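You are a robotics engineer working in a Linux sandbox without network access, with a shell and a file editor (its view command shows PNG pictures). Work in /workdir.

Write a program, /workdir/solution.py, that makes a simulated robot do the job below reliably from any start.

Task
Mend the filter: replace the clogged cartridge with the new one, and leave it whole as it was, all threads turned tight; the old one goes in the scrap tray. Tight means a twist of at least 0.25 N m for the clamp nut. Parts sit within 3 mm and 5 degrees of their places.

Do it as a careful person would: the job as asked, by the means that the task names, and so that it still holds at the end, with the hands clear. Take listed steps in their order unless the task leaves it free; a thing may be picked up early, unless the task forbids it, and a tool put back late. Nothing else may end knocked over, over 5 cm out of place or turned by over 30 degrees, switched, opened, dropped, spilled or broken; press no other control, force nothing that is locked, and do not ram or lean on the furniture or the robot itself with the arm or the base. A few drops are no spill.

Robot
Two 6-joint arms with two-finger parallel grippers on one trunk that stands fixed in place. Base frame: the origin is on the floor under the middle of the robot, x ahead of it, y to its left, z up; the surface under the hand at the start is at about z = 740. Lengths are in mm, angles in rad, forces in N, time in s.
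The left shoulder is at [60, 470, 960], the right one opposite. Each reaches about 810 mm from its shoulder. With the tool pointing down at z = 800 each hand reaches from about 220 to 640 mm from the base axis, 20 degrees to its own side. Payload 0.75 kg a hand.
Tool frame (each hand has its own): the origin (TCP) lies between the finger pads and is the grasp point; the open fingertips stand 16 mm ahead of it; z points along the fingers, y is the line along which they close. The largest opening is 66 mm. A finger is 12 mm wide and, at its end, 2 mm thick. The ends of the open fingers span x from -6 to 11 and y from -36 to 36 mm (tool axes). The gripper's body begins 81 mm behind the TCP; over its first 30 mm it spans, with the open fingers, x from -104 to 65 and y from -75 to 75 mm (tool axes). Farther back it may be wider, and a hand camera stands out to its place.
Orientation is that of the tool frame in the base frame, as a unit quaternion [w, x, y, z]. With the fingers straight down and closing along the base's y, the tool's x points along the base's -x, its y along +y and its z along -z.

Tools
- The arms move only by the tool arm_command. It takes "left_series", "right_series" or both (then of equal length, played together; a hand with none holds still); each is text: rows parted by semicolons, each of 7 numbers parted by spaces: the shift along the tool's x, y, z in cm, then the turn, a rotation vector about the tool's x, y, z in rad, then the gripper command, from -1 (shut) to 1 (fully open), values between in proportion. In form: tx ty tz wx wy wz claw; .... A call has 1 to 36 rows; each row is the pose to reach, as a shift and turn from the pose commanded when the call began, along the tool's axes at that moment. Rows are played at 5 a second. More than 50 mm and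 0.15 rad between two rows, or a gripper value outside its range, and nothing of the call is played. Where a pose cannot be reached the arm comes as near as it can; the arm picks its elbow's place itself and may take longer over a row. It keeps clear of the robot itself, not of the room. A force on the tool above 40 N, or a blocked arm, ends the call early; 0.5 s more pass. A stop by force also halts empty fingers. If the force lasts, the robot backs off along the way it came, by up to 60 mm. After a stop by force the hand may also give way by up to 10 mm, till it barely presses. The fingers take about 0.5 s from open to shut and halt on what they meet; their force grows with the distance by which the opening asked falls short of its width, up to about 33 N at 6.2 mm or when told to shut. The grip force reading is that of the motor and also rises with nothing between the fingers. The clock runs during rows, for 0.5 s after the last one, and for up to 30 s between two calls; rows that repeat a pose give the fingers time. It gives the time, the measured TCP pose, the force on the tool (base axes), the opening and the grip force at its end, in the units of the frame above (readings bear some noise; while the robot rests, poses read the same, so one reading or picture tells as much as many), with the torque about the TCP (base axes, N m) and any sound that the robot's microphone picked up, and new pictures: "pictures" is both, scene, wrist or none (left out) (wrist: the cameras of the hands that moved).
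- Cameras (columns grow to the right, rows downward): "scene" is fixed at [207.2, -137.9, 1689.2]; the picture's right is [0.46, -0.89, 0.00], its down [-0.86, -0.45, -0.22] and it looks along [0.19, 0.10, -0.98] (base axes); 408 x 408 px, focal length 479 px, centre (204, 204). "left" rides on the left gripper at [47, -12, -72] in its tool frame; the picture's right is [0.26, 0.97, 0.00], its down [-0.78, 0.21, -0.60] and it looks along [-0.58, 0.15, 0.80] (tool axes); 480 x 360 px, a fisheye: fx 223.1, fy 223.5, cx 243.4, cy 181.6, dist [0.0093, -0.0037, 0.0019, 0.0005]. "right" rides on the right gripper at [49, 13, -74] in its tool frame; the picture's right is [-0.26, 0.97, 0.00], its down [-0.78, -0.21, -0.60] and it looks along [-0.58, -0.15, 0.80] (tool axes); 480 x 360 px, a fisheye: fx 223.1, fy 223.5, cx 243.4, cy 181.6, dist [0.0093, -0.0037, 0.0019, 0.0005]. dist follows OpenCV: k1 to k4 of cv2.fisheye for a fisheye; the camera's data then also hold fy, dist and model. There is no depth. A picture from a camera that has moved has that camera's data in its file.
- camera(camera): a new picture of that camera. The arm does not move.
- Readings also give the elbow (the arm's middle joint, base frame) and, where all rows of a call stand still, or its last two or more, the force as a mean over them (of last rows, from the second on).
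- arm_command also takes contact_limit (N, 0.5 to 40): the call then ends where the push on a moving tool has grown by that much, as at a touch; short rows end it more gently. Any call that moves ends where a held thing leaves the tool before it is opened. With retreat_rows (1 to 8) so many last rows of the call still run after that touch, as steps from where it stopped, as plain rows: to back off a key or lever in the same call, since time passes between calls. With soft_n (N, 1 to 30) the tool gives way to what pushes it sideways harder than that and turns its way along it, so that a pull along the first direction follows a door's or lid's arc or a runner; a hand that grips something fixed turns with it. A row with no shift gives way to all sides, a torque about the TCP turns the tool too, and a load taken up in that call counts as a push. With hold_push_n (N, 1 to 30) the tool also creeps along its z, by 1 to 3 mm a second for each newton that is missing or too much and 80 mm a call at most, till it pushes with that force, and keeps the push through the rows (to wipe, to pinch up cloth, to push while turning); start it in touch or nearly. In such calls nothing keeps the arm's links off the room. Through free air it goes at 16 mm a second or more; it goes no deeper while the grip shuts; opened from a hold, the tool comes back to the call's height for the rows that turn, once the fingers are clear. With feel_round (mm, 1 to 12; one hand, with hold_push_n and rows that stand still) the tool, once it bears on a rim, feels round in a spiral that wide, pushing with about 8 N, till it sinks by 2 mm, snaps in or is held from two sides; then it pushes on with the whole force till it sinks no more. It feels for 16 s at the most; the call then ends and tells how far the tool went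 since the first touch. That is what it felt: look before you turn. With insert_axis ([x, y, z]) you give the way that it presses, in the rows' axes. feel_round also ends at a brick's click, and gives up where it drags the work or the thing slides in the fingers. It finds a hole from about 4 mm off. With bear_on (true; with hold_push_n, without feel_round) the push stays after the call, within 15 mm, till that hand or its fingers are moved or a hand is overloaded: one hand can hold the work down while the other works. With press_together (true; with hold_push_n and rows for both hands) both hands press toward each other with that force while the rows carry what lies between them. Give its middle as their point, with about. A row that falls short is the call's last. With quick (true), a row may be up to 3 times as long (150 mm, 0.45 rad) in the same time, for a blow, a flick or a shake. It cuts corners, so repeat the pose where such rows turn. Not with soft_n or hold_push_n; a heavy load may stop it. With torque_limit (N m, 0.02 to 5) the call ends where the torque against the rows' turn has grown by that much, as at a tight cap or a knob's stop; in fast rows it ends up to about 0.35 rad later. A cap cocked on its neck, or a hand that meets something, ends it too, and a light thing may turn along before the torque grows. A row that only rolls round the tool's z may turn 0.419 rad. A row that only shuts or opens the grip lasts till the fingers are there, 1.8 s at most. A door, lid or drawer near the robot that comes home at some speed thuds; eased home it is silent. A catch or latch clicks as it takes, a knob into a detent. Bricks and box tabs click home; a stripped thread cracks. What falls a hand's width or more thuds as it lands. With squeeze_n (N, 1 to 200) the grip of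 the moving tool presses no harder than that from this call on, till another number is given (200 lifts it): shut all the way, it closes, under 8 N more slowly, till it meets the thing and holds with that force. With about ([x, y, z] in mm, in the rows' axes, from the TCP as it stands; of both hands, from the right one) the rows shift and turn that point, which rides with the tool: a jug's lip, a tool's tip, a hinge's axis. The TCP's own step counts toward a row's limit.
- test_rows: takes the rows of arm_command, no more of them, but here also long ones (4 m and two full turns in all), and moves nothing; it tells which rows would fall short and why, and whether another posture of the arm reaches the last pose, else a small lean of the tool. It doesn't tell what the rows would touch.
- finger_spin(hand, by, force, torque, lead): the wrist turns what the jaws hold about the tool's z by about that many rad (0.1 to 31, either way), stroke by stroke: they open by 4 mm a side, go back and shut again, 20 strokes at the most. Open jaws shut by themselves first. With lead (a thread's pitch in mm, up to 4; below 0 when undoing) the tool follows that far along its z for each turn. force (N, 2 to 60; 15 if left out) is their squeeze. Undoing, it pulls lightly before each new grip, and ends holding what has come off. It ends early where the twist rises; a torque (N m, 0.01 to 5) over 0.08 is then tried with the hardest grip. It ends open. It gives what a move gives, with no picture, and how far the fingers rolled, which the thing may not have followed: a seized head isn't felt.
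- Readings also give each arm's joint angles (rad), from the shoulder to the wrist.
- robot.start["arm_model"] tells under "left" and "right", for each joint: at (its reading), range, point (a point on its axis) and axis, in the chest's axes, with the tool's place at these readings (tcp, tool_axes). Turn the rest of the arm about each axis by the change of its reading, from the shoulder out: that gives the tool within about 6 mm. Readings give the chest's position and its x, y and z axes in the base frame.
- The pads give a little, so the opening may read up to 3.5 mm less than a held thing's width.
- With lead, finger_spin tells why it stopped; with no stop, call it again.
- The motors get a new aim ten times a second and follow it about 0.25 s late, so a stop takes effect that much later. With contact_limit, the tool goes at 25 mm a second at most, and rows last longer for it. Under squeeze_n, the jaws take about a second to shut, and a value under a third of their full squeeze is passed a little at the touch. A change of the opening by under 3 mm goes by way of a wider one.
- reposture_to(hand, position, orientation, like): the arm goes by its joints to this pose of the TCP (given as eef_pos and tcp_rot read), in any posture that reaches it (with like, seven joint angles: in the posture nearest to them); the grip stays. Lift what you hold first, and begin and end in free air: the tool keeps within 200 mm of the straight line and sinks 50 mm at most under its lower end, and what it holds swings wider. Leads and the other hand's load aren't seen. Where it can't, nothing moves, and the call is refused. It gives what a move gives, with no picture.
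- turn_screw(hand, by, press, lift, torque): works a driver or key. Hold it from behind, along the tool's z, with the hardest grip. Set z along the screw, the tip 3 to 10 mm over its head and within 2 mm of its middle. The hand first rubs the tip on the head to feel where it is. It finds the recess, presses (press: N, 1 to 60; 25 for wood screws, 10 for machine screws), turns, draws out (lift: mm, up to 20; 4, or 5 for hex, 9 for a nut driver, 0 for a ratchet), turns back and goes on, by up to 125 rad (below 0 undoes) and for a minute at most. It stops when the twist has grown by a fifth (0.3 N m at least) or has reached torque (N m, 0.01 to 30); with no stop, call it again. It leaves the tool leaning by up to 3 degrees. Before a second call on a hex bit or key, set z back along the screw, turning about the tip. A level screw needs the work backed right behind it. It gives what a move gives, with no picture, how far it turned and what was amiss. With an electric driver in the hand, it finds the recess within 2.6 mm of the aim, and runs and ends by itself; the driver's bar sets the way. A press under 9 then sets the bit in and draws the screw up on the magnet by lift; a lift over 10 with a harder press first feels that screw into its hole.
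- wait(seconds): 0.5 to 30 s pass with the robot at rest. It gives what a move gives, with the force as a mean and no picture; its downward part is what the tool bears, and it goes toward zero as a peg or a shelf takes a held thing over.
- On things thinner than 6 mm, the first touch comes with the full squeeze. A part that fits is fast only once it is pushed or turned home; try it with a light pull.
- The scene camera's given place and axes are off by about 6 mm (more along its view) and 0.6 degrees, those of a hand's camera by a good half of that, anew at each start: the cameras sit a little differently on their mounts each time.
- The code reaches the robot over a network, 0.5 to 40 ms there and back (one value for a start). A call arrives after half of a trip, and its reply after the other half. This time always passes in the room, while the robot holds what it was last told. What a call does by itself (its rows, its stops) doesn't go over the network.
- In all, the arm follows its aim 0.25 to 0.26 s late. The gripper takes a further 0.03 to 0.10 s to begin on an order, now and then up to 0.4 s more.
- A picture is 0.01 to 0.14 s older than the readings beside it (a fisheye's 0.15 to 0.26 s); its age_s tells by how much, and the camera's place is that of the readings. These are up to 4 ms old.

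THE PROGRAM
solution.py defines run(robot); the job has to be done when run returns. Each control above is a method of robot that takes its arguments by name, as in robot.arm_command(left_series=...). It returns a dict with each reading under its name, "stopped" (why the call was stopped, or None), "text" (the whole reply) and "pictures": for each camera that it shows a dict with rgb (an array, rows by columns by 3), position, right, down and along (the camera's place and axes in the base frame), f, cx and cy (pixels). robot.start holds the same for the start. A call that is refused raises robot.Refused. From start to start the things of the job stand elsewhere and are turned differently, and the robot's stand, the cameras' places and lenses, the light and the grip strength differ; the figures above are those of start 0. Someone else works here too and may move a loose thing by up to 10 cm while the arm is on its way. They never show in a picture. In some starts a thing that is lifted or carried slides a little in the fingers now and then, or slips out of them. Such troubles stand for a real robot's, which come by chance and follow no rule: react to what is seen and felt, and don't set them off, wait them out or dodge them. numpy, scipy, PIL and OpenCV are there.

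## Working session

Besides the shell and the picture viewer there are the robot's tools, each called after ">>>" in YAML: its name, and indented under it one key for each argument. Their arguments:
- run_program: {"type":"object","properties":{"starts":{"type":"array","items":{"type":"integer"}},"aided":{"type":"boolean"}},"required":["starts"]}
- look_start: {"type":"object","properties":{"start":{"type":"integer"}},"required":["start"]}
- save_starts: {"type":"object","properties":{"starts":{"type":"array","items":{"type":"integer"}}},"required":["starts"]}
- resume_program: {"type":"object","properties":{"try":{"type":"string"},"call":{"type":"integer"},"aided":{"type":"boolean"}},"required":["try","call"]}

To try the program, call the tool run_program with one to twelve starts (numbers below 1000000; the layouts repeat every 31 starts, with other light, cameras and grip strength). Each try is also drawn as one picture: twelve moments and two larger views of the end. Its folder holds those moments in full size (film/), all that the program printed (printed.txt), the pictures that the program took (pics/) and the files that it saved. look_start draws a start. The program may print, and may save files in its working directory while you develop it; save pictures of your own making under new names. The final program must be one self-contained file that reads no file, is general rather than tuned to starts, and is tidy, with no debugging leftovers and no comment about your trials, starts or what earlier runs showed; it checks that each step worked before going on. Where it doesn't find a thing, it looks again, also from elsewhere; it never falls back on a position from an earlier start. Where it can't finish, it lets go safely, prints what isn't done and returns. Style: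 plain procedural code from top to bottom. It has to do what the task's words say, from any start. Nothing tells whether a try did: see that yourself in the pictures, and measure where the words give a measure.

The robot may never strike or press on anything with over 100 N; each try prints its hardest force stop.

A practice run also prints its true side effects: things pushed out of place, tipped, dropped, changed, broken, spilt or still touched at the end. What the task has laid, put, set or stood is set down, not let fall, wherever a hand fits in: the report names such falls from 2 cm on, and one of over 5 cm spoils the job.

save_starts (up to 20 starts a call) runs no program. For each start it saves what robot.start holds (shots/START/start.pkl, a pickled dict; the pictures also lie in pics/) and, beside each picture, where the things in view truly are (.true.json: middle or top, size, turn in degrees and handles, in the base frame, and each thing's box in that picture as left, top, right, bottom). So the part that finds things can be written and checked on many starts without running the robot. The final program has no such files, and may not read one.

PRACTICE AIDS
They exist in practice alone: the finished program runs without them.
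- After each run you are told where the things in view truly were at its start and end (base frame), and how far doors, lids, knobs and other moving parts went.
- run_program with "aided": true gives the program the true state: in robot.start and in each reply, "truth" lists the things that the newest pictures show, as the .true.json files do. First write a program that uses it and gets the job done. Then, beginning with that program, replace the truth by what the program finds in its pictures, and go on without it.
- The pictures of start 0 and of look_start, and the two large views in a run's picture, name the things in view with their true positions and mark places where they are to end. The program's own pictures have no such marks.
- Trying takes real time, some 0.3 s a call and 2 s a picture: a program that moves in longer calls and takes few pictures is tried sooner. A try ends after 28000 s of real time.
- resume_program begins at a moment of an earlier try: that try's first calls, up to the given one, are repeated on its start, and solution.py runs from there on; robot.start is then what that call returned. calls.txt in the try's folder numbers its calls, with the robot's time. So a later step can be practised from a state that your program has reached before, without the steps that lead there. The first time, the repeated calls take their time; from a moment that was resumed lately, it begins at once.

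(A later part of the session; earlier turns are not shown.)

>>> run_program:
  starts: [31,1,33,3,4,36,6,7,8,9,10,11]
  aided: true

```text
start 31: the program ran to its end; ended at 408 s after 298 calls; force stops 0; side effects: none; picture: runs/015_start31/film.png
truly, at the start (base frame, mm): new cartridge middle [438.0, 131.0, 770.0], turned -7.0 degrees; filter dome middle [415.0, 10.0, 818.0], turned -90.0 degrees; clamp nut middle [415.0, 10.0, 870.0], turned -90.0 degrees; clogged cartridge middle [415.0, 10.0, 818.0], turned -90.0 degrees; scrap top [415.0, -170.0, 744.0], turned -90.0 degrees; scrap tray middle [415.0, -170.0, 757.0], turned -90.0 degrees; white hose plug middle [330.0, 359.0, 748.0], turned 90.0 degrees; blue hose plug middle [290.0, 359.0, 748.0], turned 90.0 degrees; red hose plug middle [370.0, 359.0, 748.0], turned 90.0 degrees; green hose plug middle [250.0, 359.0, 748.0], turned 90.0 degrees; yellow hose plug middle [410.0, 359.0, 748.0], turned 90.0 degrees; filter leaflet middle [702.0, 15.0, 873.0], turned -75.0 degrees
truly, at the end (base frame, mm): new cartridge middle [416.0, 9.0, 818.0], turned 26.0 degrees; filter dome middle [416.0, 9.0, 818.0], turned -90.0 degrees; clamp nut middle [415.0, 10.0, 870.0], turned -150.0 degrees; clogged cartridge middle [380.0, -141.0, 774.0], turned -104.0 degrees; scrap top [415.0, -170.0, 744.0], turned -90.0 degrees; orange work t-shirt middle [359.0, -509.0, 782.0], its own corners (two of the hem, then the upper outer ends) [[404.0, -414.0, 742.0], [257.0, -480.0, 742.0], [264.0, -531.0, 753.0], [408.0, -475.0, 741.0]], the middle of its top edge [264.0, -548.0, 742.0], 13% lying open; scrap tray middle [415.0, -170.0, 757.0], turned -90.0 degrees
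Done: the filter is whole and tight, and the clogged cartridge is in the tray.

start 1: the program ran to its end; ended at 395 s after 271 calls; force stops 0; side effects: none; picture: runs/015_start1/film.png
truly, at the start (base frame, mm): new cartridge middle [294.0, 209.0, 770.0], turned 31.0 degrees; filter dome middle [415.0, 110.0, 818.0], turned -90.0 degrees; clamp nut middle [415.0, 110.0, 870.0], turned -90.0 degrees; clogged cartridge middle [415.0, 110.0, 818.0], turned -90.0 degrees; scrap top [415.0, -70.0, 744.0], turned -90.0 degrees; scrap tray middle [415.0, -70.0, 757.0], turned -90.0 degrees; filter leaflet middle [637.0, 124.0, 873.0], turned -80.0 degrees
truly, at the end (base frame, mm): new cartridge middle [416.0, 111.0, 818.0], turned 34.0 degrees; filter dome middle [415.0, 110.0, 818.0], turned -90.0 degrees; clamp nut middle [415.0, 110.0, 870.0], turned -134.0 degrees; clogged cartridge middle [406.0, -57.0, 774.0], turned -100.0 degrees; scrap top [415.0, -70.0, 744.0], turned -90.0 degrees; orange work t-shirt middle [359.0, -409.0, 782.0], its own corners (two of the hem, then the upper outer ends) [[404.0, -313.0, 742.0], [257.0, -380.0, 742.0], [264.0, -431.0, 753.0], [408.0, -375.0, 741.0]], the middle of its top edge [264.0, -448.0, 742.0], 13% lying open; blue hose plug middle [290.0, 459.0, 748.0], turned 90.0 degrees; white hose plug middle [330.0, 459.0, 748.0], turned 90.0 degrees; red hose plug middle [370.0, 459.0, 748.0], turned 90.0 degrees; yellow hose plug middle [410.0, 459.0, 748.0], turned 90.0 degrees
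Done: the filter is whole and tight, and the clogged cartridge is in the tray.

start 33: the program ran to its end; ended at 401 s after 292 calls; force stops 0; side effects: none; picture: runs/015_start33/film.png
truly, at the start (base frame, mm): new cartridge middle [578.0, 136.0, 770.0], turned -170.0 degrees; filter dome middle [465.0, 110.0, 818.0], turned -90.0 degrees; clamp nut middle [465.0, 110.0, 870.0], turned -90.0 degrees; clogged cartridge middle [465.0, 110.0, 818.0], turned -90.0 degrees; scrap top [465.0, -70.0, 744.0], turned -90.0 degrees; scrap tray middle [465.0, -70.0, 757.0], turned -90.0 degrees; orange work t-shirt middle [409.0, -409.0, 782.0], its own corners (two of the hem, then the upper outer ends) [[454.0, -314.0, 742.0], [307.0, -380.0, 742.0], [314.0, -431.0, 753.0], [458.0, -375.0, 741.0]], the middle of its top edge [314.0, -448.0, 742.0], 13% lying open
truly, at the end (base frame, mm): new cartridge middle [466.0, 109.0, 818.0], turned -177.0 degrees; filter dome middle [465.0, 111.0, 818.0], turned -91.0 degrees; clamp nut middle [465.0, 110.0, 870.0], turned -137.0 degrees; clogged cartridge middle [433.0, -45.0, 774.0], turned -101.0 degrees; scrap top [465.0, -70.0, 744.0], turned -90.0 degrees; orange work t-shirt middle [409.0, -409.0, 782.0], its own corners (two of the hem, then the upper outer ends) [[454.0, -314.0, 742.0], [307.0, -380.0, 742.0], [314.0, -431.0, 753.0], [458.0, -375.0, 741.0]], the middle of its top edge [314.0, -448.0, 742.0], 13% lying open; blue hose plug middle [340.0, 459.0, 748.0], turned 90.0 degrees; white hose plug middle [380.0, 459.0, 748.0], turned 90.0 degrees; red hose plug middle [420.0, 459.0, 748.0], turned 90.0 degrees; yellow hose plug middle [460.0, 459.0, 748.0], turned 90.0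 degrees
Done: the filter is whole and tight, and the clogged cartridge is in the tray.

start 3: the program ran to its end; ended at 447 s after 313 calls; force stops 0; side effects: none; picture: runs/015_start3/film.png
truly, at the start (base frame, mm): new cartridge middle [461.0, 250.0, 770.0], turned -98.0 degrees; filter dome middle [415.0, 60.0, 818.0], turned -90.0 degrees; clamp nut middle [415.0, 60.0, 870.0], turned -90.0 degrees; clogged cartridge middle [415.0, 60.0, 818.0], turned -90.0 degrees; scrap top [415.0, -120.0, 744.0], turned -90.0 degrees; scrap tray middle [415.0, -120.0, 757.0], turned -90.0 degrees; yellow hose plug middle [410.0, 409.0, 748.0], turned 90.0 degrees; red hose plug middle [370.0, 409.0, 748.0], turned 90.0 degrees; white hose plug middle [330.0, 409.0, 748.0], turned 90.0 degrees; blue hose plug middle [290.0, 409.0, 748.0], turned 90.0 degrees; green hose plug middle [250.0, 409.0, 748.0], turned 90.0 degrees; filter leaflet middle [683.0, 150.0, 873.0], turned -79.0 degrees; orange work t-shirt middle [359.0, -459.0, 782.0], its own corners (two of the hem, then the upper outer ends) [[404.0, -364.0, 742.0], [257.0, -430.0, 742.0], [264.0, -481.0, 753.0], [408.0, -425.0, 741.0]], the middle of its top edge [264.0, -498.0, 742.0], 13% lying open
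truly, at the end (base frame, mm): new cartridge middle [414.0, 61.0, 818.0], turned -120.0 degrees; filter dome middle [415.0, 60.0, 818.0], turned -88.0 degrees; clamp nut middle [415.0, 60.0, 870.0], turned -142.0 degrees; clogged cartridge middle [369.0, -99.0, 774.0], turned -103.0 degrees; scrap top [415.0, -120.0, 744.0], turned -90.0 degrees; orange work t-shirt middle [359.0, -459.0, 782.0], its own corners (two of the hem, then the upper outer ends) [[404.0, -364.0, 742.0], [257.0, -430.0, 742.0], [264.0, -481.0, 753.0], [408.0, -425.0, 741.0]], the middle of its top edge [264.0, -498.0, 742.0], 13% lying open; yellow hose plug middle [410.0, 409.0, 748.0], turned 90.0 degrees; scrap tray middle [415.0, -120.0, 757.0], turned -90.0 degrees
Done: the filter is whole and tight, and the clogged cartridge is in the tray.

start 4: the program ran to its end; ended at 389 s after 279 calls; force stops 0; side effects: none; picture: runs/015_start4/film.png
truly, at the start (base frame, mm): new cartridge middle [456.0, 169.0, 770.0], turned 178.0 degrees; filter dome middle [415.0, 60.0, 818.0], turned -90.0 degrees; clamp nut middle [415.0, 60.0, 870.0], turned -90.0 degrees; clogged cartridge middle [415.0, 60.0, 818.0], turned -90.0 degrees; scrap top [415.0, -120.0, 744.0], turned -90.0 degrees; red hose plug middle [370.0, 409.0, 748.0], turned 90.0 degrees; white hose plug middle [330.0, 409.0, 748.0], turned 90.0 degrees; yellow hose plug middle [410.0, 409.0, 748.0], turned 90.0 degrees; blue hose plug middle [290.0, 409.0, 748.0], turned 90.0 degrees; green hose plug middle [250.0, 409.0, 748.0], turned 90.0 degrees; filter leaflet middle [666.0, 127.0, 873.0], turned -92.0 degrees; scrap tray middle [415.0, -120.0, 757.0], turned -90.0 degrees
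truly, at the end (base frame, mm): new cartridge middle [415.0, 60.0, 818.0], turned -126.0 degrees; filter dome middle [415.0, 59.0, 818.0], turned -90.0 degrees; clamp nut middle [415.0, 60.0, 870.0], turned -133.0 degrees; clogged cartridge middle [382.0, -99.0, 774.0], turned -103.0 degrees; scrap top [415.0, -120.0, 744.0], turned -90.0 degrees; orange work t-shirt middle [359.0, -459.0, 782.0], its own corners (two of the hem, then the upper outer ends) [[404.0, -363.0, 742.0], [257.0, -430.0, 742.0], [264.0, -481.0, 753.0], [408.0, -425.0, 741.0]], the middle of its top edge [264.0, -498.0, 742.0], 13% lying open; white hose plug middle [330.0, 409.0, 748.0], turned 90.0 degrees; red hose plug middle [370.0, 409.0, 748.0], turned 90.0 degrees; yellow hose plug middle [410.0, 409.0, 748.0], turned 90.0 degrees; scrap tray middle [415.0, -120.0, 757.0], turned -90.0 degrees
Done: the filter is whole and tight, and the clogged cartridge is in the tray.

start 36: the program ran to its end; ended at 402 s after 274 calls; force stops 0; side effects: none; picture: runs/015_start36/film.png
truly, at the start (base frame, mm): new cartridge middle [516.0, 50.0, 770.0], turned 52.0 degrees; filter dome middle [415.0, 110.0, 818.0], turned -90.0 degrees; clamp nut middle [415.0, 110.0, 870.0], turned -90.0 degrees; clogged cartridge middle [415.0, 110.0, 818.0], turned -90.0 degrees; scrap top [415.0, -70.0, 744.0], turned -90.0 degrees; scrap tray middle [415.0, -70.0, 757.0], turned -90.0 degrees; orange work t-shirt middle [359.0, -409.0, 782.0], its own corners (two of the hem, then the upper outer ends) [[404.0, -314.0, 742.0], [257.0, -380.0, 742.0], [264.0, -431.0, 753.0], [408.0, -375.0, 741.0]], the middle of its top edge [264.0, -448.0, 742.0], 13% lying open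; white hose plug middle [330.0, 459.0, 748.0], turned 90.0 degrees; blue hose plug middle [290.0, 459.0, 748.0], turned 90.0 degrees; red hose plug middle [370.0, 459.0, 748.0], turned 90.0 degrees; green hose plug middle [250.0, 459.0, 748.0], turned 90.0 degrees; yellow hose plug middle [410.0, 459.0, 748.0], turned 90.0 degrees
truly, at the end (base frame, mm): new cartridge middle [416.0, 109.0, 818.0], turned 72.0 degrees; filter dome middle [415.0, 111.0, 818.0], turned -90.0 degrees; clamp nut middle [415.0, 110.0, 870.0], turned -126.0 degrees; clogged cartridge middle [409.0, -66.0, 774.0], turned -102.0 degrees; orange work t-shirt middle [359.0, -409.0, 782.0], its own corners (two of the hem, then the upper outer ends) [[404.0, -314.0, 742.0], [257.0, -380.0, 742.0], [264.0, -431.0, 753.0], [408.0, -375.0, 741.0]], the middle of its top edge [264.0, -448.0, 742.0], 13% lying open; green hose plug middle [250.0, 459.0, 748.0], turned 90.0 degrees; blue hose plug middle [290.0, 459.0, 748.0], turned 90.0 degrees; white hose plug middle [330.0, 459.0, 748.0], turned 90.0 degrees; red hose plug middle [370.0, 459.0, 748.0], turned 90.0 degrees; yellow hose plug middle [410.0, 459.0, 748.0], turned 90.0 degrees
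Done: the filter is whole and tight, and the clogged cartridge is in the tray.

start 6: the program ran to its end; ended at 426 s after 309 calls; force stops 0; side effects: none; picture: runs/015_start6/film.png
truly, at the start (base frame, mm): new cartridge middle [490.0, 107.0, 770.0], turned 83.0 degrees; filter dome middle [415.0, 60.0, 818.0], turned -90.0 degrees; clamp nut middle [415.0, 60.0, 870.0], turned -90.0 degrees; clogged cartridge middle [415.0, 60.0, 818.0], turned -90.0 degrees; scrap top [415.0, -120.0, 744.0], turned -90.0 degrees; scrap tray middle [415.0, -120.0, 757.0], turned -90.0 degrees; blue hose plug middle [290.0, 409.0, 748.0], turned 90.0 degrees; white hose plug middle [330.0, 409.0, 748.0], turned 90.0 degrees; green hose plug middle [250.0, 409.0, 748.0], turned 90.0 degrees; red hose plug middle [370.0, 409.0, 748.0], turned 90.0 degrees; yellow hose plug middle [410.0, 409.0, 748.0], turned 90.0 degrees
truly, at the end (base frame, mm): new cartridge middle [414.0, 60.0, 818.0], turned -170.0 degrees; filter dome middle [415.0, 59.0, 818.0], turned -90.0 degrees; clamp nut middle [415.0, 60.0, 870.0], turned -125.0 degrees; clogged cartridge middle [372.0, -90.0, 774.0], turned -104.0 degrees; scrap top [415.0, -120.0, 744.0], turned -90.0 degrees; orange work t-shirt middle [359.0, -459.0, 782.0], its own corners (two of the hem, then the upper outer ends) [[404.0, -364.0, 742.0], [257.0, -430.0, 742.0], [264.0, -481.0, 753.0], [408.0, -425.0, 741.0]], the middle of its top edge [264.0, -498.0, 742.0], 13% lying open; green hose plug middle [250.0, 409.0, 748.0], turned 90.0 degrees; blue hose plug middle [290.0, 409.0, 748.0], turned 90.0 degrees; white hose plug middle [330.0, 409.0, 748.0], turned 90.0 degrees; red hose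 plug middle [370.0, 409.0, 748.0], turned 90.0 degrees; yellow hose plug middle [410.0, 409.0, 748.0], turned 90.0 degrees; scrap tray middle [415.0, -120.0, 757.0], turned -90.0 degrees
Done: the filter is whole and tight, and the clogged cartridge is in the tray.

start 7: the program ran to its end; ended at 388 s after 273 calls; force stops 0; side effects: none; picture: runs/015_start7/film.png
truly, at the start (base frame, mm): new cartridge middle [531.0, 301.0, 770.0], turned -145.0 degrees; filter dome middle [465.0, 110.0, 818.0], turned -90.0 degrees; clamp nut middle [465.0, 110.0, 870.0], turned -90.0 degrees; clogged cartridge middle [465.0, 110.0, 818.0], turned -90.0 degrees; scrap top [465.0, -70.0, 744.0], turned -90.0 degrees; yellow hose plug middle [460.0, 459.0, 748.0], turned 90.0 degrees; red hose plug middle [420.0, 459.0, 748.0], turned 90.0 degrees; white hose plug middle [380.0, 459.0, 748.0], turned 90.0 degrees; blue hose plug middle [340.0, 459.0, 748.0], turned 90.0 degrees; green hose plug middle [300.0, 459.0, 748.0], turned 90.0 degrees; filter leaflet middle [745.0, 226.0, 873.0], turned -102.0 degrees; scrap tray middle [465.0, -70.0, 757.0], turned -90.0 degrees
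truly, at the end (base frame, mm): new cartridge middle [464.0, 109.0, 818.0], turned -167.0 degrees; filter dome middle [465.0, 110.0, 818.0], turned -90.0 degrees; clamp nut middle [465.0, 110.0, 870.0], turned -132.0 degrees; clogged cartridge middle [428.0, -49.0, 774.0], turned -102.0 degrees; scrap top [465.0, -70.0, 744.0], turned -90.0 degrees; orange work t-shirt middle [409.0, -409.0, 782.0], its own corners (two of the hem, then the upper outer ends) [[454.0, -313.0, 742.0], [307.0, -380.0, 742.0], [314.0, -431.0, 753.0], [458.0, -375.0, 741.0]], the middle of its top edge [314.0, -448.0, 742.0], 13% lying open; green hose plug middle [300.0, 459.0, 748.0], turned 90.0 degrees; blue hose plug middle [340.0, 459.0, 748.0], turned 90.0 degrees; white hose plug middle [380.0, 459.0, 748.0], turned 90.0 degrees; red hose plug middle [420.0, 459.0, 748.0], turned 90.0 degrees; yellow hose plug middle [460.0, 459.0, 748.0], turned 90.0 degrees
Done: the filter is whole and tight, and the clogged cartridge is in the tray.

start 8: the program ran to its end; ended at 462 s after 326 calls; force stops 0; side effects: none; picture: runs/015_start8/film.png
truly, at the start (base frame, mm): new cartridge middle [523.0, 199.0, 770.0], turned 44.0 degrees; filter dome middle [465.0, 60.0, 818.0], turned -90.0 degrees; clamp nut middle [465.0, 60.0, 870.0], turned -90.0 degrees; clogged cartridge middle [465.0, 60.0, 818.0], turned -90.0 degrees; scrap top [465.0, -120.0, 744.0], turned -90.0 degrees; scrap tray middle [465.0, -120.0, 757.0], turned -90.0 degrees
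truly, at the end (base frame, mm): new cartridge middle [464.0, 61.0, 818.0], turned 18.0 degrees; filter dome middle [465.0, 60.0, 818.0], turned -86.0 degrees; clamp nut middle [465.0, 60.0, 870.0], turned -143.0 degrees; clogged cartridge middle [432.0, -97.0, 774.0], turned -102.0 degrees; scrap top [465.0, -120.0, 744.0], turned -90.0 degrees; orange work t-shirt middle [409.0, -459.0, 782.0], its own corners (two of the hem, then the upper outer ends) [[454.0, -363.0, 742.0], [307.0, -430.0, 742.0], [314.0, -481.0, 753.0], [458.0, -425.0, 741.0]], the middle of its top edge [314.0, -498.0, 742.0], 13% lying open; green hose plug middle [300.0, 409.0, 748.0], turned 90.0 degrees; blue hose plug middle [340.0, 409.0, 748.0], turned 90.0 degrees; white hose plug middle [380.0, 409.0, 748.0], turned 90.0 degrees; red hose plug middle [420.0, 409.0, 748.0], turned 90.0 degrees; yellow hose plug middle [460.0, 409.0, 748.0], turned 90.0 degrees
Trying again: the clamp nut is not where it was.
Done: the filter is whole and tight, and the clogged cartridge is in the tray.

start 9: the program ran to its end; ended at 480 s after 321 calls; force stops 0; side effects: none; picture: runs/015_start9/film.png
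truly, at the start (base frame, mm): new cartridge middle [304.0, 130.0, 770.0], turned 147.0 degrees; filter dome middle [415.0, 60.0, 818.0], turned -90.0 degrees; clamp nut middle [415.0, 60.0, 870.0], turned -90.0 degrees; clogged cartridge middle [415.0, 60.0, 818.0], turned -90.0 degrees; scrap top [415.0, -120.0, 744.0], turned -90.0 degrees; scrap tray middle [415.0, -120.0, 757.0], turned -90.0 degrees; red hose plug middle [370.0, 409.0, 748.0], turned 90.0 degrees; white hose plug middle [330.0, 409.0, 748.0], turned 90.0 degrees; yellow hose plug middle [410.0, 409.0, 748.0], turned 90.0 degrees; blue hose plug middle [290.0, 409.0, 748.0], turned 90.0 degrees; green hose plug middle [250.0, 409.0, 748.0], turned 90.0 degrees; orange work t-shirt middle [359.0, -459.0, 782.0], its own corners (two of the hem, then the upper outer ends) [[404.0, -364.0, 742.0], [257.0, -430.0, 742.0], [264.0, -481.0, 753.0], [408.0, -425.0, 741.0]], the middle of its top edge [264.0, -498.0, 742.0], 13% lying open; filter leaflet middle [724.0, 192.0, 873.0], turned -92.0 degrees
truly, at the end (base frame, mm): new cartridge middle [415.0, 59.0, 818.0], turned 146.0 degrees; filter dome middle [414.0, 60.0, 818.0], turned -84.0 degrees; clamp nut middle [415.0, 60.0, 870.0], turned -140.0 degrees; clogged cartridge middle [385.0, -102.0, 774.0], turned -102.0 degrees; scrap top [415.0, -120.0, 744.0], turned -90.0 degrees; orange work t-shirt middle [359.0, -459.0, 782.0], its own corners (two of the hem, then the upper outer ends) [[404.0, -364.0, 742.0], [257.0, -430.0, 742.0], [264.0, -481.0, 753.0], [408.0, -425.0, 741.0]], the middle of its top edge [264.0, -498.0, 742.0], 13% lying open; white hose plug middle [330.0, 409.0, 748.0], turned 90.0 degrees; red hose plug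 middle [370.0, 409.0, 748.0], turned 90.0 degrees; yellow hose plug middle [410.0, 409.0, 748.0], turned 90.0 degrees; scrap tray middle [415.0, -120.0, 757.0], turned -90.0 degrees
Done: the filter is whole and tight, and the clogged cartridge is in the tray.

start 10: the program ran to its end; ended at 47 s after 39 calls; force stops 0; side effects: none; picture: runs/015_start10/film.png
truly, at the start (base frame, mm): new cartridge middle [463.0, 299.0, 770.0], turned 140.0 degrees; filter dome middle [465.0, 60.0, 818.0], turned -90.0 degrees; clamp nut middle [465.0, 60.0, 870.0], turned -90.0 degrees; clogged cartridge middle [465.0, 60.0, 818.0], turned -90.0 degrees; scrap top [465.0, -120.0, 744.0], turned -90.0 degrees; scrap tray middle [465.0, -120.0, 757.0], turned -90.0 degrees; green hose plug middle [300.0, 409.0, 748.0], turned 90.0 degrees; blue hose plug middle [340.0, 409.0, 748.0], turned 90.0 degrees; white hose plug middle [380.0, 409.0, 748.0], turned 90.0 degrees; red hose plug middle [420.0, 409.0, 748.0], turned 90.0 degrees; yellow hose plug middle [460.0, 409.0, 748.0], turned 90.0 degrees
truly, at the end (base frame, mm): new cartridge middle [463.0, 299.0, 770.0], turned 140.0 degrees; filter dome middle [465.0, 60.0, 818.0], turned -90.0 degrees; clamp nut middle [465.0, 60.0, 870.0], turned -90.0 degrees; clogged cartridge middle [465.0, 60.0, 818.0], turned -90.0 degrees; scrap top [465.0, -120.0, 744.0], turned -90.0 degrees; orange work t-shirt middle [409.0, -459.0, 782.0], its own corners (two of the hem, then the upper outer ends) [[454.0, -363.0, 742.0], [307.0, -430.0, 742.0], [314.0, -481.0, 753.0], [458.0, -425.0, 741.0]], the middle of its top edge [314.0, -498.0, 742.0], 13% lying open; blue hose plug middle [340.0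, 409.0, 748.0], turned 90.0 degrees; white hose plug middle [380.0, 409.0, 748.0], turned 90.0 degrees; red hose plug middle [420.0, 409.0, 748.0], turned 90.0 degrees; yellow hose plug middle [460.0, 409.0, 748.0], turned 90.0 degrees
Stopped: the fingers met something on their way down. Not done: take the clamp nut off; take the dome off; put

start 11: the program ran to its end; ended at 396 s after 289 calls; force stops 0; side effects: none; picture: runs/015_start11/film.png
truly, at the start (base frame, mm): new cartridge middle [432.0, 185.0, 770.0], turned 23.0 degrees; filter dome middle [415.0, 60.0, 818.0], turned -90.0 degrees; clamp nut middle [415.0, 60.0, 870.0], turned -90.0 degrees; clogged cartridge middle [415.0, 60.0, 818.0], turned -90.0 degrees; scrap top [415.0, -120.0, 744.0], turned -90.0 degrees; scrap tray middle [415.0, -120.0, 757.0], turned -90.0 degrees; red hose plug middle [370.0, 409.0, 748.0], turned 90.0 degrees; white hose plug middle [330.0, 409.0, 748.0], turned 90.0 degrees; yellow hose plug middle [410.0, 409.0, 748.0], turned 90.0 degrees; blue hose plug middle [290.0, 409.0, 748.0], turned 90.0 degrees; green hose plug middle [250.0, 409.0, 748.0], turned 90.0 degrees; filter leaflet middle [706.0, 36.0, 873.0], turned -89.0 degrees
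truly, at the end (base frame, mm): new cartridge middle [416.0, 59.0, 818.0], turned 34.0 degrees; filter dome middle [415.0, 59.0, 818.0], turned -90.0 degrees; clamp nut middle [415.0, 60.0, 870.0], turned 130.0 degrees; clogged cartridge middle [377.0, -94.0, 774.0], turned -103.0 degrees; scrap top [415.0, -120.0, 744.0], turned -90.0 degrees; orange work t-shirt middle [359.0, -459.0, 782.0], its own corners (two of the hem, then the upper outer ends) [[404.0, -364.0, 742.0], [257.0, -430.0, 742.0], [264.0, -481.0, 753.0], [408.0, -425.0, 741.0]], the middle of its top edge [264.0, -498.0, 742.0], 13% lying open; green hose plug middle [250.0, 409.0, 748.0], turned 90.0 degrees; red hose plug middle [370.0, 409.0, 748.0], turned 90.0 degrees; yellow hose plug middle [410.0, 409.0, 748.0], turned 90.0 degrees; scrap tray middle [415.0, -120.0, 757.0], turned -90.0 degrees
Done: the filter is whole and tight, and the clogged cartridge is in the tray.
```

```bash
cd /workdir; ls; ls runs | tail -30; wc dev/*.py; cat o.sh mk.sh
```

```text
dev
ed.py
mk.sh
o.sh
pics
runs
shots
solution.py
start0
tmp
002_start3
003_start0
003_start2
003_start5
004_start3
005_start3
006_start3
007_start3
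008_start3
009_start3
010_start3
011_start3
012_start3
013_start3
014_start0
014_start2
014_start5
015_start1
015_start10
015_start11
015_start3
015_start31
015_start33
015_start36
015_start4
015_start6
015_start7
015_start8
015_start9
  195   993  8107 dev/ctl.py
   27    98  1259 dev/dbg.py
   40    96  2147 dev/geo.py
  580  2775 22995 dev/job.py
  408  2577 19168 dev/vis.py
   92   375  5319 dev/wrap.py
 1342  6914 58995 total
#!/bin/bash
# o.sh run from_step to_step [grep -v pattern]
awk -v a=$2 -v b=$3 '/^== step/{s=$3} s>=a && s<=b' /workdir/runs/$1/out.txt | sed 's/  */ /g; s/\[ /[/g; s/ \]/]/g' | grep -Ev "^#[0-9]* (${4:-match})" | cut -c1-${W:-200}
#!/bin/bash
# mk.sh [last_step [run step]]
cd /workdir; cat dev/vis.py dev/ctl.py dev/job.py dev/wrap.py > solution.py
echo "_LAST=${1:-99}" >> solution.py
if [ -n "$2" ]; then echo "_RES=('$2',$3)" >> solution.py; grep "== step $3" runs/$2/out.txt; else echo "_RES=None" >> solution.py; fi
[ -n "$EXTRA" ] && cat $EXTRA >> solution.py
python3 -c "import solution"
```

```bash
cd /workdir; cat dev/vis.py
```

```text
"""Replaces the clogged cartridge of the filter.

The hand camera finds the things by matching simple solid models to its pictures. Sightings of the
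bolted filter also teach how far the arm's readings are off. Lengths are in mm, angles in rad.
"""
from types import SimpleNamespace

import cv2
import numpy as np
from scipy.spatial.transform import Rotation

UP = np.array([0.0, 0.0, 1.0])


class Unfinished(Exception):
    """The job cannot go on."""


class Lost(Exception):
    """A part is not where it should be, and has to be fetched again."""


# ---------------------------------------------------------------- poses

def frame(place=(0, 0, 0), turn=(0, 0, 0)):
    """4 x 4 pose from a position and a rotation vector or matrix."""
    pose = np.eye(4)
    turn = np.array(turn, float)
    pose[:3, :3] = turn if turn.ndim == 2 else cv2.Rodrigues(turn)[0]
    pose[:3, 3] = place
    return pose


def inverse(pose):
    return frame(-pose[:3, :3].T @ pose[:3, 3], pose[:3, :3].T)


def carry(pose, points):
    return np.asarray(points, float) @ pose[:3, :3].T + pose[:3, 3]


def rotvec(pose):
    return Rotation.from_matrix(pose[:3, :3]).as_rotvec()


def unit(v):
    v = np.asarray(v, float)
    return v / (np.linalg.norm(v, axis=-1, keepdims=True) + 1e-12)


def swing(a, b):
    """The least rotation that takes direction a to direction b."""
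    axis = np.cross(a, b)
    return unit(axis) * np.arctan2(np.linalg.norm(axis), np.dot(a, b))


def difference(pose, other):
    """Shift and turn, in base axes, that lead from other to pose."""
    return np.r_[pose[:3, 3] - other[:3, 3], rotvec(pose @ inverse(other))]


def displaced(pose, shift=(0, 0, 0), turn=(0, 0, 0)):
    return frame(pose[:3, 3] + shift, frame(turn=turn)[:3, :3] @ pose[:3, :3])


def apart(pose, other):
    """Level distance between two poses."""
    return np.hypot(*(pose[:2, 3] - other[:2, 3]))


def flat(heading):
    return np.array([np.cos(heading), np.sin(heading), 0])


def ramp(value, zero, one):
    return np.clip((value - zero) / (one - zero), 0, 1)


# ---------------------------------------------------------------- the things

HIDDEN, MAT, PLATE, BLOCK, RED, RED_TOP, CAP, PLEATS, HOLE, SOOT, GLASS, GLASS_TOP, YELLOW = range(13)
COLOURS = np.array([
    [0, 0, 0], [105, 140, 118], [100, 100, 108], [85, 120, 160], [150, 45, 42], [205, 75, 70],
    [240, 240, 238], [155, 150, 138], [60, 60, 60], [45, 45, 42], [115, 132, 122], [135, 152, 143],
    [190, 165, 55]], float)


def box(paint, half_x, half_y, foot, top):
    return "box", paint, np.array([-half_x, -half_y, foot]), np.array([half_x, half_y, top])


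def can(paint, radius, foot, top):
    return "can", paint, np.array([-radius, -radius, foot]), np.array([radius, radius, top])


def model(name, shapes, seat=0.0):
    """A thing whose origin is the middle of its foot. seat: that foot's height in the whole filter."""
    half_x, half_y, height = np.max([shape[3] for shape in shapes], 0)
    return SimpleNamespace(name=name, shapes=shapes, seat=seat, height=height, radius=half_x,
                           size=np.linalg.norm([half_x, half_y, height / 2]))


def lifted(shapes, height):
    return [(kind, paint, low + height * UP, high + height * UP) for kind, paint, low, high in shapes]


TABLE = 740.0
ROD_TOP = 128.4
PITCH = 1.25
THREAD = 7.5
TRAY_FLOOR = 4.0
NUT = model("clamp nut", [can(RED, 10, 0, 13.2), can(RED, 18.9, 13.2, 27.95),
                          can(RED_TOP, 18.9, 27.95, 28)], seat=116)
DOME = model("dome", [can(GLASS, 28.4, 0, 75.9), can(GLASS_TOP, 28.4, 75.9, 75.95),
                      can(GLASS, 5, 75.95, 76)], seat=40)
OLD = model("clogged cartridge", [can(SOOT, 19, 0, 60)], seat=48)
NEW = model("new cartridge", [can(CAP, 19, 0, 3), can(PLEATS, 18.5, 3, 57), can(CAP, 19, 57, 59.95),
                              can(HOLE, 5.3, 59.95, 60)], seat=48)
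TRAY = model("scrap tray", [box(YELLOW, 75, 60, 0, 35)])
BASE = model("filter", [box(PLATE, 54.9, 75, 0, 6), box(BLOCK, 37.2, 44.4, 6, 38.7),
                        box(HIDDEN, 12, 78, 10, 34)])
ROD = [can(HIDDEN, 25, 38.7, 48), can(HIDDEN, 4, 48, ROD_TOP)]
WHOLE = model("filter", [*BASE.shapes, can(HIDDEN, 29.5, DOME.seat, NUT.seat - 12),
                         *lifted(NUT.shapes[1:], NUT.seat)])


# ---------------------------------------------------------------- pictures

def given_pose(pic):
    axes = np.array([pic["right"], pic["down"], pic["along"]], float).T
    return frame(pic["position"], Rotation.from_matrix(axes).as_matrix())


def project(pic, points):
    """Pixels of points that are given in the camera's frame."""
    x, y, z = np.moveaxis(np.asarray(points, float), -1, 0)
    if pic.get("model") == "fisheye":
        r = np.hypot(x, y) + 1e-9
        angle = np.arctan2(r, z)
        scale = angle * np.polyval([*pic["dist"][::-1], 1], angle ** 2) / r
    else:
        scale = 1 / np.maximum(z, 1)
    return np.stack([pic["cx"] + pic["f"] * x * scale,
                     pic["cy"] + pic.get("fy", pic["f"]) * y * scale], -1)


def rays(pic, pixels):
    """Unit rays of pixels, in the camera's frame."""
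    u, v = np.moveaxis(np.asarray(pixels, float), -1, 0)
    x, y = (u - pic["cx"]) / pic["f"], (v - pic["cy"]) / pic.get("fy", pic["f"])
    if pic.get("model") != "fisheye":
        return unit(np.stack([x, y, np.ones_like(x)], -1))
    r = angle = np.hypot(x, y) + 1e-9
    for _ in range(4):
        angle = r / np.polyval([*pic["dist"][::-1], 1], angle ** 2)
    return np.stack([np.sin(angle) * x / r, np.sin(angle) * y / r, np.cos(angle)], -1)


def sample(image, pixels):
    pixels = np.asarray(pixels, np.float32)
    return cv2.remap(image, pixels[..., 0], pixels[..., 1], cv2.INTER_CUBIC,
                     borderMode=cv2.BORDER_REPLICATE)


def in_view(pic, pixels):
    """Which of a table of pixels lie in the picture and clear of the fingers."""
    rows, cols = pic["rgb"].shape[:2]
    u, v = pixels[..., 0], pixels[..., 1]
    inside = (u > 1) & (u < cols - 2) & (v > 1) & (v < rows - 2)
    if "fingers" in pic:
        inside &= (np.hypot(u - pic["cx"], v - pic["cy"]) < 236) & (sample(pic["fingers"], pixels) == 0)
    return inside


def balanced(pic):
    """Adds the picture with its brightness and colour cast evened out on the green mat."""
    rgb = pic["rgb"].astype(np.float32)
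    r, g, b = np.moveaxis(cv2.GaussianBlur(rgb, (0, 0), 2) + 1, -1, 0)
    mat = (g * g > 1.25 * r * b) & (g > 50) & (b > 0.85 * r) & (b < 1.1 * g)
    gain = COLOURS[MAT] / np.median(rgb[mat], 0) if mat.sum() > 1500 else np.ones(3)
    return dict(pic, colour=cv2.GaussianBlur(rgb * gain.astype(np.float32), (0, 0), 0.7),
                pose=given_pose(pic))


def likeness(colour):
    """How well each pixel suits each paint (0 to 1)."""
    r, g, b = np.log(np.moveaxis(np.maximum(colour, 0), -1, 0) + 8)
    green, light = g - (r + b) / 2, colour.mean(-1)
    plain = ramp(np.abs(r - b), 0.45, 0.3)
    grey = plain * ramp(np.abs(green), 0.16, 0.08)
    on_mat = (green > 0.12) & (plain > 0.5)
    green_share = green / (np.percentile(green[on_mat], 60) if on_mat.sum() > 50 else 0.21)
    red = ramp(r - g, 0.35, 0.6) * ramp(g - b, 0.55, 0.3)
    glass = plain * ramp(green_share, 0.85, 0.65) * ramp(green_share, 0.05, 0.2) * ramp(light, 60, 85)
    return {MAT: plain * ramp(green, 0.1, 0.15) * ramp(green, 0.5, 0.4),
            PLATE: grey * ramp(light, 170, 130), BLOCK: ramp(b - r, 0.25, 0.45) * ramp(b - g, 0.05, 0.15),
            RED: red, RED_TOP: red, GLASS: glass, GLASS_TOP: glass,
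            CAP: grey * ramp(light, 135, 180), PLEATS: grey * ramp(light, 235, 200) * ramp(light, 40, 70),
            SOOT: ramp(light, 90, 65) * ramp(green, 0.2, 0.12),
            YELLOW: ramp(g - b, 0.45, 0.7) * ramp(r - g, 0.5, 0.35)}


# ---------------------------------------------------------------- finding things by their colours

def ray_depths(shape, origin, directions):
    """How far each ray goes till it meets the shape (inf where it misses)."""
    kind, _, low, high = shape
    d = np.where(np.abs(directions) < 1e-9, 1e-9, directions)
    a, b = (low - origin) / d, (high - origin) / d
    enter, leave = np.minimum(a, b).max(-1), np.maximum(a, b).min(-1)
    if kind == "can":
        square = d[..., 0] ** 2 + d[..., 1] ** 2
        middle = -(d[..., :2] @ origin[:2]) / square
        spread = middle ** 2 - (origin[:2] @ origin[:2] - high[0] ** 2) / square
        root = np.sqrt(np.maximum(spread, 0))
        enter, leave = np.maximum(enter, middle - root), np.minimum(leave, middle + root)
    return np.where((enter < leave) & (enter > 0), enter, np.inf)


def paints_along(shapes, eye, directions):
    """The paint and the depth that rays from eye meet."""
    paint, depth = np.full(directions.shape[:-1], MAT), np.full(directions.shape[:-1], np.inf)
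    for shape in shapes:
        met = ray_depths(shape, eye, directions)
        paint[met < depth] = shape[1]
        depth = np.minimum(depth, met)
    return paint, depth


def match(pic, thing, pose, span):
    """Slides a thing level, by up to span, to where the picture looks most like it.

    Returns that pose and a score (0 to 1)."""
    eye, middle = pic["pose"][:3, 3], carry(pose, thing.height / 2 * UP)
    grain = thing.size / 17
    slide = int(span / grain) + 1
    steps = grain * np.arange(-20 - slide, 21 + slide)
    across = unit(np.cross(middle - eye, [1, 0, 0]))
    points = middle + steps[:, None] * across + steps[:, None, None] * unit(np.cross(middle - eye, across))
    pixels = project(pic, carry(inverse(pic["pose"]), points))
    seen = in_view(pic, pixels)
    if not seen[20:-20, 20:-20].any():
        return pose, 0.0
    suits = likeness(sample(pic["colour"], pixels))
    directions = unit(points[slide:-slide, slide:-slide] - eye) @ pose[:3, :3]
    paint = paints_along(thing.shapes, carry(inverse(pose), eye), directions)[0]
    regions = [(paint == p, suits[p]) for p in suits if p != MAT and np.sum(paint == p) > 8]
    ring = (cv2.dilate(np.uint8(paint != MAT), np.ones((7, 7), np.uint8)) > 0) & (paint == MAT)
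    alike = np.max([suit for _, suit in regions], 0)
    regions.append((ring, (0.6 + 0.4 * suits[MAT]) * (1 - 0.9 * alike)))
    logs = [np.log(0.02 + cv2.matchTemplate(np.float32(np.where(seen, suit, 0.25)),
                                            np.float32(mask / mask.sum()), cv2.TM_CCORR))
            for mask, suit in regions]
    score = np.exp(np.average(logs, 0, [np.sqrt(mask.sum()) for mask, _ in regions]))
    row, col = np.unravel_index(score.argmax(), score.shape)
    ray = points[row + 20, col + 20] - eye
    return displaced(pose, eye + ray * (middle[2] - eye[2]) / ray[2] - middle), float(score.max())


def search(pic, thing, postures, plausible=lambda pose: True):
    """The pose anywhere on the table, in any of the postures, that matches best, and its score."""
    found = [match(pic, thing, displaced(posture, (x, y, 0)), 60)
             for x in range(190, 740, 90) for y in range(-450, 541, 90) for posture in postures]
    found = sorted((entry for entry in found if plausible(entry[0])), key=lambda entry: -entry[1])
    return max((match(pic, thing, pose, 15) for pose, _ in found[:8]), key=lambda entry: entry[1],
               default=(postures[0], 0.0))


# ---------------------------------------------------------------- measuring things by their edges

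def outline(shape, eye, spacing):
    """Points and tangents along the edges of a shape as seen from eye."""
    kind, _, low, high = shape
    points, tangents, lines = [], [], []
    if kind == "box":
        corners = np.array([[x, y, z] for x in (low[0], high[0]) for y in (low[1], high[1])
                            for z in (low[2], high[2])])
        lines = [(corners[i], corners[i | bit]) for i in range(8) for bit in (1, 2, 4) if not i & bit]
    else:
        radius = high[0]
        angles = np.linspace(0, 2 * np.pi, max(20, int(2 * np.pi * radius / spacing)), endpoint=False)
        ring = np.stack([np.cos(angles), np.sin(angles), 0 * angles], 1)
        for z in (high[2], low[2])[:1 + int(high[2] - low[2] > 0.5)]:
            points.append(radius * ring + z * UP)
            tangents.append(np.cross(UP, ring))
        away = np.hypot(eye[0], eye[1])
        if away > radius:
            for side in (-1, 1):
                at = radius * flat(np.arctan2(eye[1], eye[0]) + side * np.arccos(radius / away))
                lines.append((at + low[2] * UP, at + high[2] * UP))
    for a, b in lines:
        across = np.linalg.norm(np.cross(b - a, unit((a + b) / 2 - eye)))
        along = np.linspace(0, 1, int(across / spacing) + 1)[1:-1, None]
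        points.append(a + along * (b - a))
        tangents.append(np.repeat(unit(b - a)[None], len(along), 0))
    return np.concatenate(points), np.concatenate(tangents)


def edge_normals(pic, pose, points, tangents):
    pixels = project(pic, carry(pose, points))
    along = unit(project(pic, carry(pose, points + 0.05 * tangents)) - pixels)
    return pixels, np.stack([-along[:, 1], along[:, 0]], 1)


def visible_edges(pic, pose, shapes):
    """Edge points of a body that part two paints, and the change of colour across each."""
    eye = inverse(pose)[:3, 3]
    parts = [outline(s, eye, 4 * np.linalg.norm(eye - s[3][2] * UP) / pic["f"])
             for s in shapes if s[1] != HIDDEN]
    points, tangents = (np.concatenate(part) for part in zip(*parts))
    pixels, normals = edge_normals(pic, pose, points, tangents)
    probes = pixels[:, None] + np.array([-3, -0.15, 0.15, 3])[:, None] * normals[:, None]
    paint, depth = paints_along(shapes, eye, rays(pic, probes) @ pose[:3, :3])
    paint[(paint == HIDDEN) & np.isin(paint, (RED, RED_TOP)).any(1, keepdims=True)] = GLASS
    keep = (paint[:, 0] == paint[:, 1]) & (paint[:, 2] == paint[:, 3]) & (paint[:, 1] != paint[:, 2])
    keep &= ((paint != HIDDEN) & in_view(pic, probes)).all(1)
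    keep &= np.abs(depth[:, 1:3].min(1) - np.linalg.norm(points - eye, axis=1)) < 12
    change = COLOURS[paint[:, 2]] - COLOURS[paint[:, 1]]
    by_light = (np.isin(paint, (CAP, HOLE, SOOT)).any(1) | np.isin(paint, (RED, RED_TOP)).all(1)
                | np.isin(paint, (GLASS, GLASS_TOP)).all(1))
    change[~by_light] -= change[~by_light].mean(1, keepdims=True)
    return points[keep], pixels[keep], normals[keep], change[keep]


def find_edges(pic, pixels, normals, change, reach):
    """Where, along each normal, the colour changes as expected, and how clearly (0 to 1)."""
    steps = np.arange(-reach - 1.5, reach + 1.6, 0.5)
    line = pixels[:, None] + steps[:, None] * normals[:, None]
    side = np.stack([normals[:, 1], -normals[:, 0]], 1)[:, None]
    colour = sum(sample(pic["colour"], line + k * side) for k in (-1.3, 0, 1.3)) / 3
    level = np.einsum("nsc,nc->ns", colour, change / (change ** 2).sum(1, keepdims=True))
    rise, steps = level[:, 4:] - level[:, :-4], steps[2:-2]
    peak = (rise[:, 1:-1] >= rise[:, :-2]) & (rise[:, 1:-1] >= rise[:, 2:])
    score = np.where(peak, np.minimum(rise[:, 1:-1], 0.4), -1) * (1 - 0.4 * (steps[1:-1] / reach) ** 2)
    row, best = np.arange(len(pixels)), score.argmax(1) + 1
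    a, b, c = rise[row, best - 1], rise[row, best], rise[row, best + 1]
    offset = steps[best] + 0.25 * np.clip((a - c) / np.minimum(a - 2 * b + c, -1e-6), -2, 2)
    return pixels + offset[:, None] * normals, ramp(score.max(1), 0.05, 0.2)


def align(pic, guess, edges, slack, pivot, reaches):
    """Moves a body's pose (camera frame) till its edges lie on those of the picture.

    slack: how far (mm, rad) it may stray from guess, about its own point pivot.
    Returns the pose and the share of the edge points that were found."""
    hub, weight = frame(pivot), 1 / np.asarray(slack, float)
    pose, share = guess, 0.0
    for reach in reaches:
        points, pixels, normals, change = edges(pose)
        if len(points) < 8:
            return pose, 0.0
        found, clear = find_edges(pic, pixels, normals, change, reach)
        for scale in np.maximum(0.5, reach / np.arange(1.5, 8, 1.5)):
            trials = [pose @ hub @ frame(s[:3], s[3:]) @ inverse(hub) for s in 1e-4 * np.eye(7, 6, -1)]
            misses = np.array([((project(pic, carry(t, points)) - found) * normals).sum(1) for t in trials])
            miss, slope = misses[0], (misses[1:] - misses[0]).T / 1e-4
            trust = clear / (1 + (miss / scale) ** 2) / max(0.8, scale)
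            stray = difference(inverse(guess @ hub) @ pose @ hub, frame())
            step = np.linalg.lstsq(np.vstack([slope * trust[:, None], np.diag(weight)]),
                                   -np.r_[miss * trust, stray * weight], rcond=None)[0]
            pose = pose @ hub @ frame(step[:3], step[3:]) @ inverse(hub)
            share = float(np.mean((np.abs(miss) < 1.2) & (clear > 0.2)))
    return pose, share


def measure(pic, thing, pose, slack, reaches=(12, 6, 3)):
    """A thing's exact pose in the base frame, and the share of its edges that were found."""
    seen, share = align(pic, inverse(pic["pose"]) @ pose, lambda p: visible_edges(pic, p, thing.shapes),
                        slack, (thing.height - 12) * UP, reaches)
    return pic["pose"] @ seen, share


FINGER_LINES = np.array([[[14.5, 17.6, -20], [7.2, 2.1, 16]], [[7.2, 0, 16], [-2.7, 0, 16]],
                         [[-2.7, 0, 16], [-19.05, 4.56, -30]]])
FINGER_HULLS = [np.array([[7.2, 0, 16], [7.2, 2.1, 16], [-2.7, 0, 16], [-28, 7, -56], [20, 5.5, -40],
                          [19, 27, -40], [14.5, 17.6, -20], [-19, 4.6, -30], [-11, 2.3, -7]]),
                np.array([[20, 5.5, -40], [27, 6, -47], [27, 7, -55], [20, 7, -62], [-28, 7, -56],
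                          [-28, 9, -75], [-28, 35, -75], [20, 32, -62], [27, 30, -55], [27, 30, -46],
                          [19, 29, -38]])]


def finger_points(points, side, width):
    return (points + [0, width / 2, 0]) * [1, side, 1]


def finger_mask(pic, mount, width):
    mask = np.zeros(pic["rgb"].shape[:2], np.uint8)
    for side in (-1, 1):
        for hull in FINGER_HULLS:
            between = (hull[:, None] + hull[None]).reshape(-1, 3) / 2
            pixels = project(pic, carry(inverse(mount), finger_points(between, side, width)))
            cv2.fillConvexPoly(mask, cv2.convexHull(np.round(pixels).astype(np.int32)), 1)
    return cv2.dilate(mask, np.ones((5, 5), np.uint8))


def measure_mount(pic, mount, width):
    """The hand camera's true pose in the tool frame, from the outline of the fingers."""
    points, tangents = [], []
    spots = (np.linspace(0.2, 0.92, 14), np.linspace(0.25, 0.75, 5), np.linspace(0.08, 0.9, 14))
    for side in (-1, 1):
        for (a, b), along in zip(finger_points(FINGER_LINES, side, width), spots):
            points += [a + t * (b - a) for t in along]
            tangents += [side * unit(b - a)] * len(along)
    points, tangents = np.array(points), np.array(tangents)
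    change = np.tile(COLOURS[MAT] - COLOURS[SOOT], (len(points), 1))
    pose, share = align(pic, inverse(mount), lambda p: (points, *edge_normals(pic, p, points, tangents), change),
                        [4, 4, 5, 0.006, 0.006, 0.006], mount[:3, 3], (16, 10, 5, 2.5, 2))
    return inverse(pose), share
```

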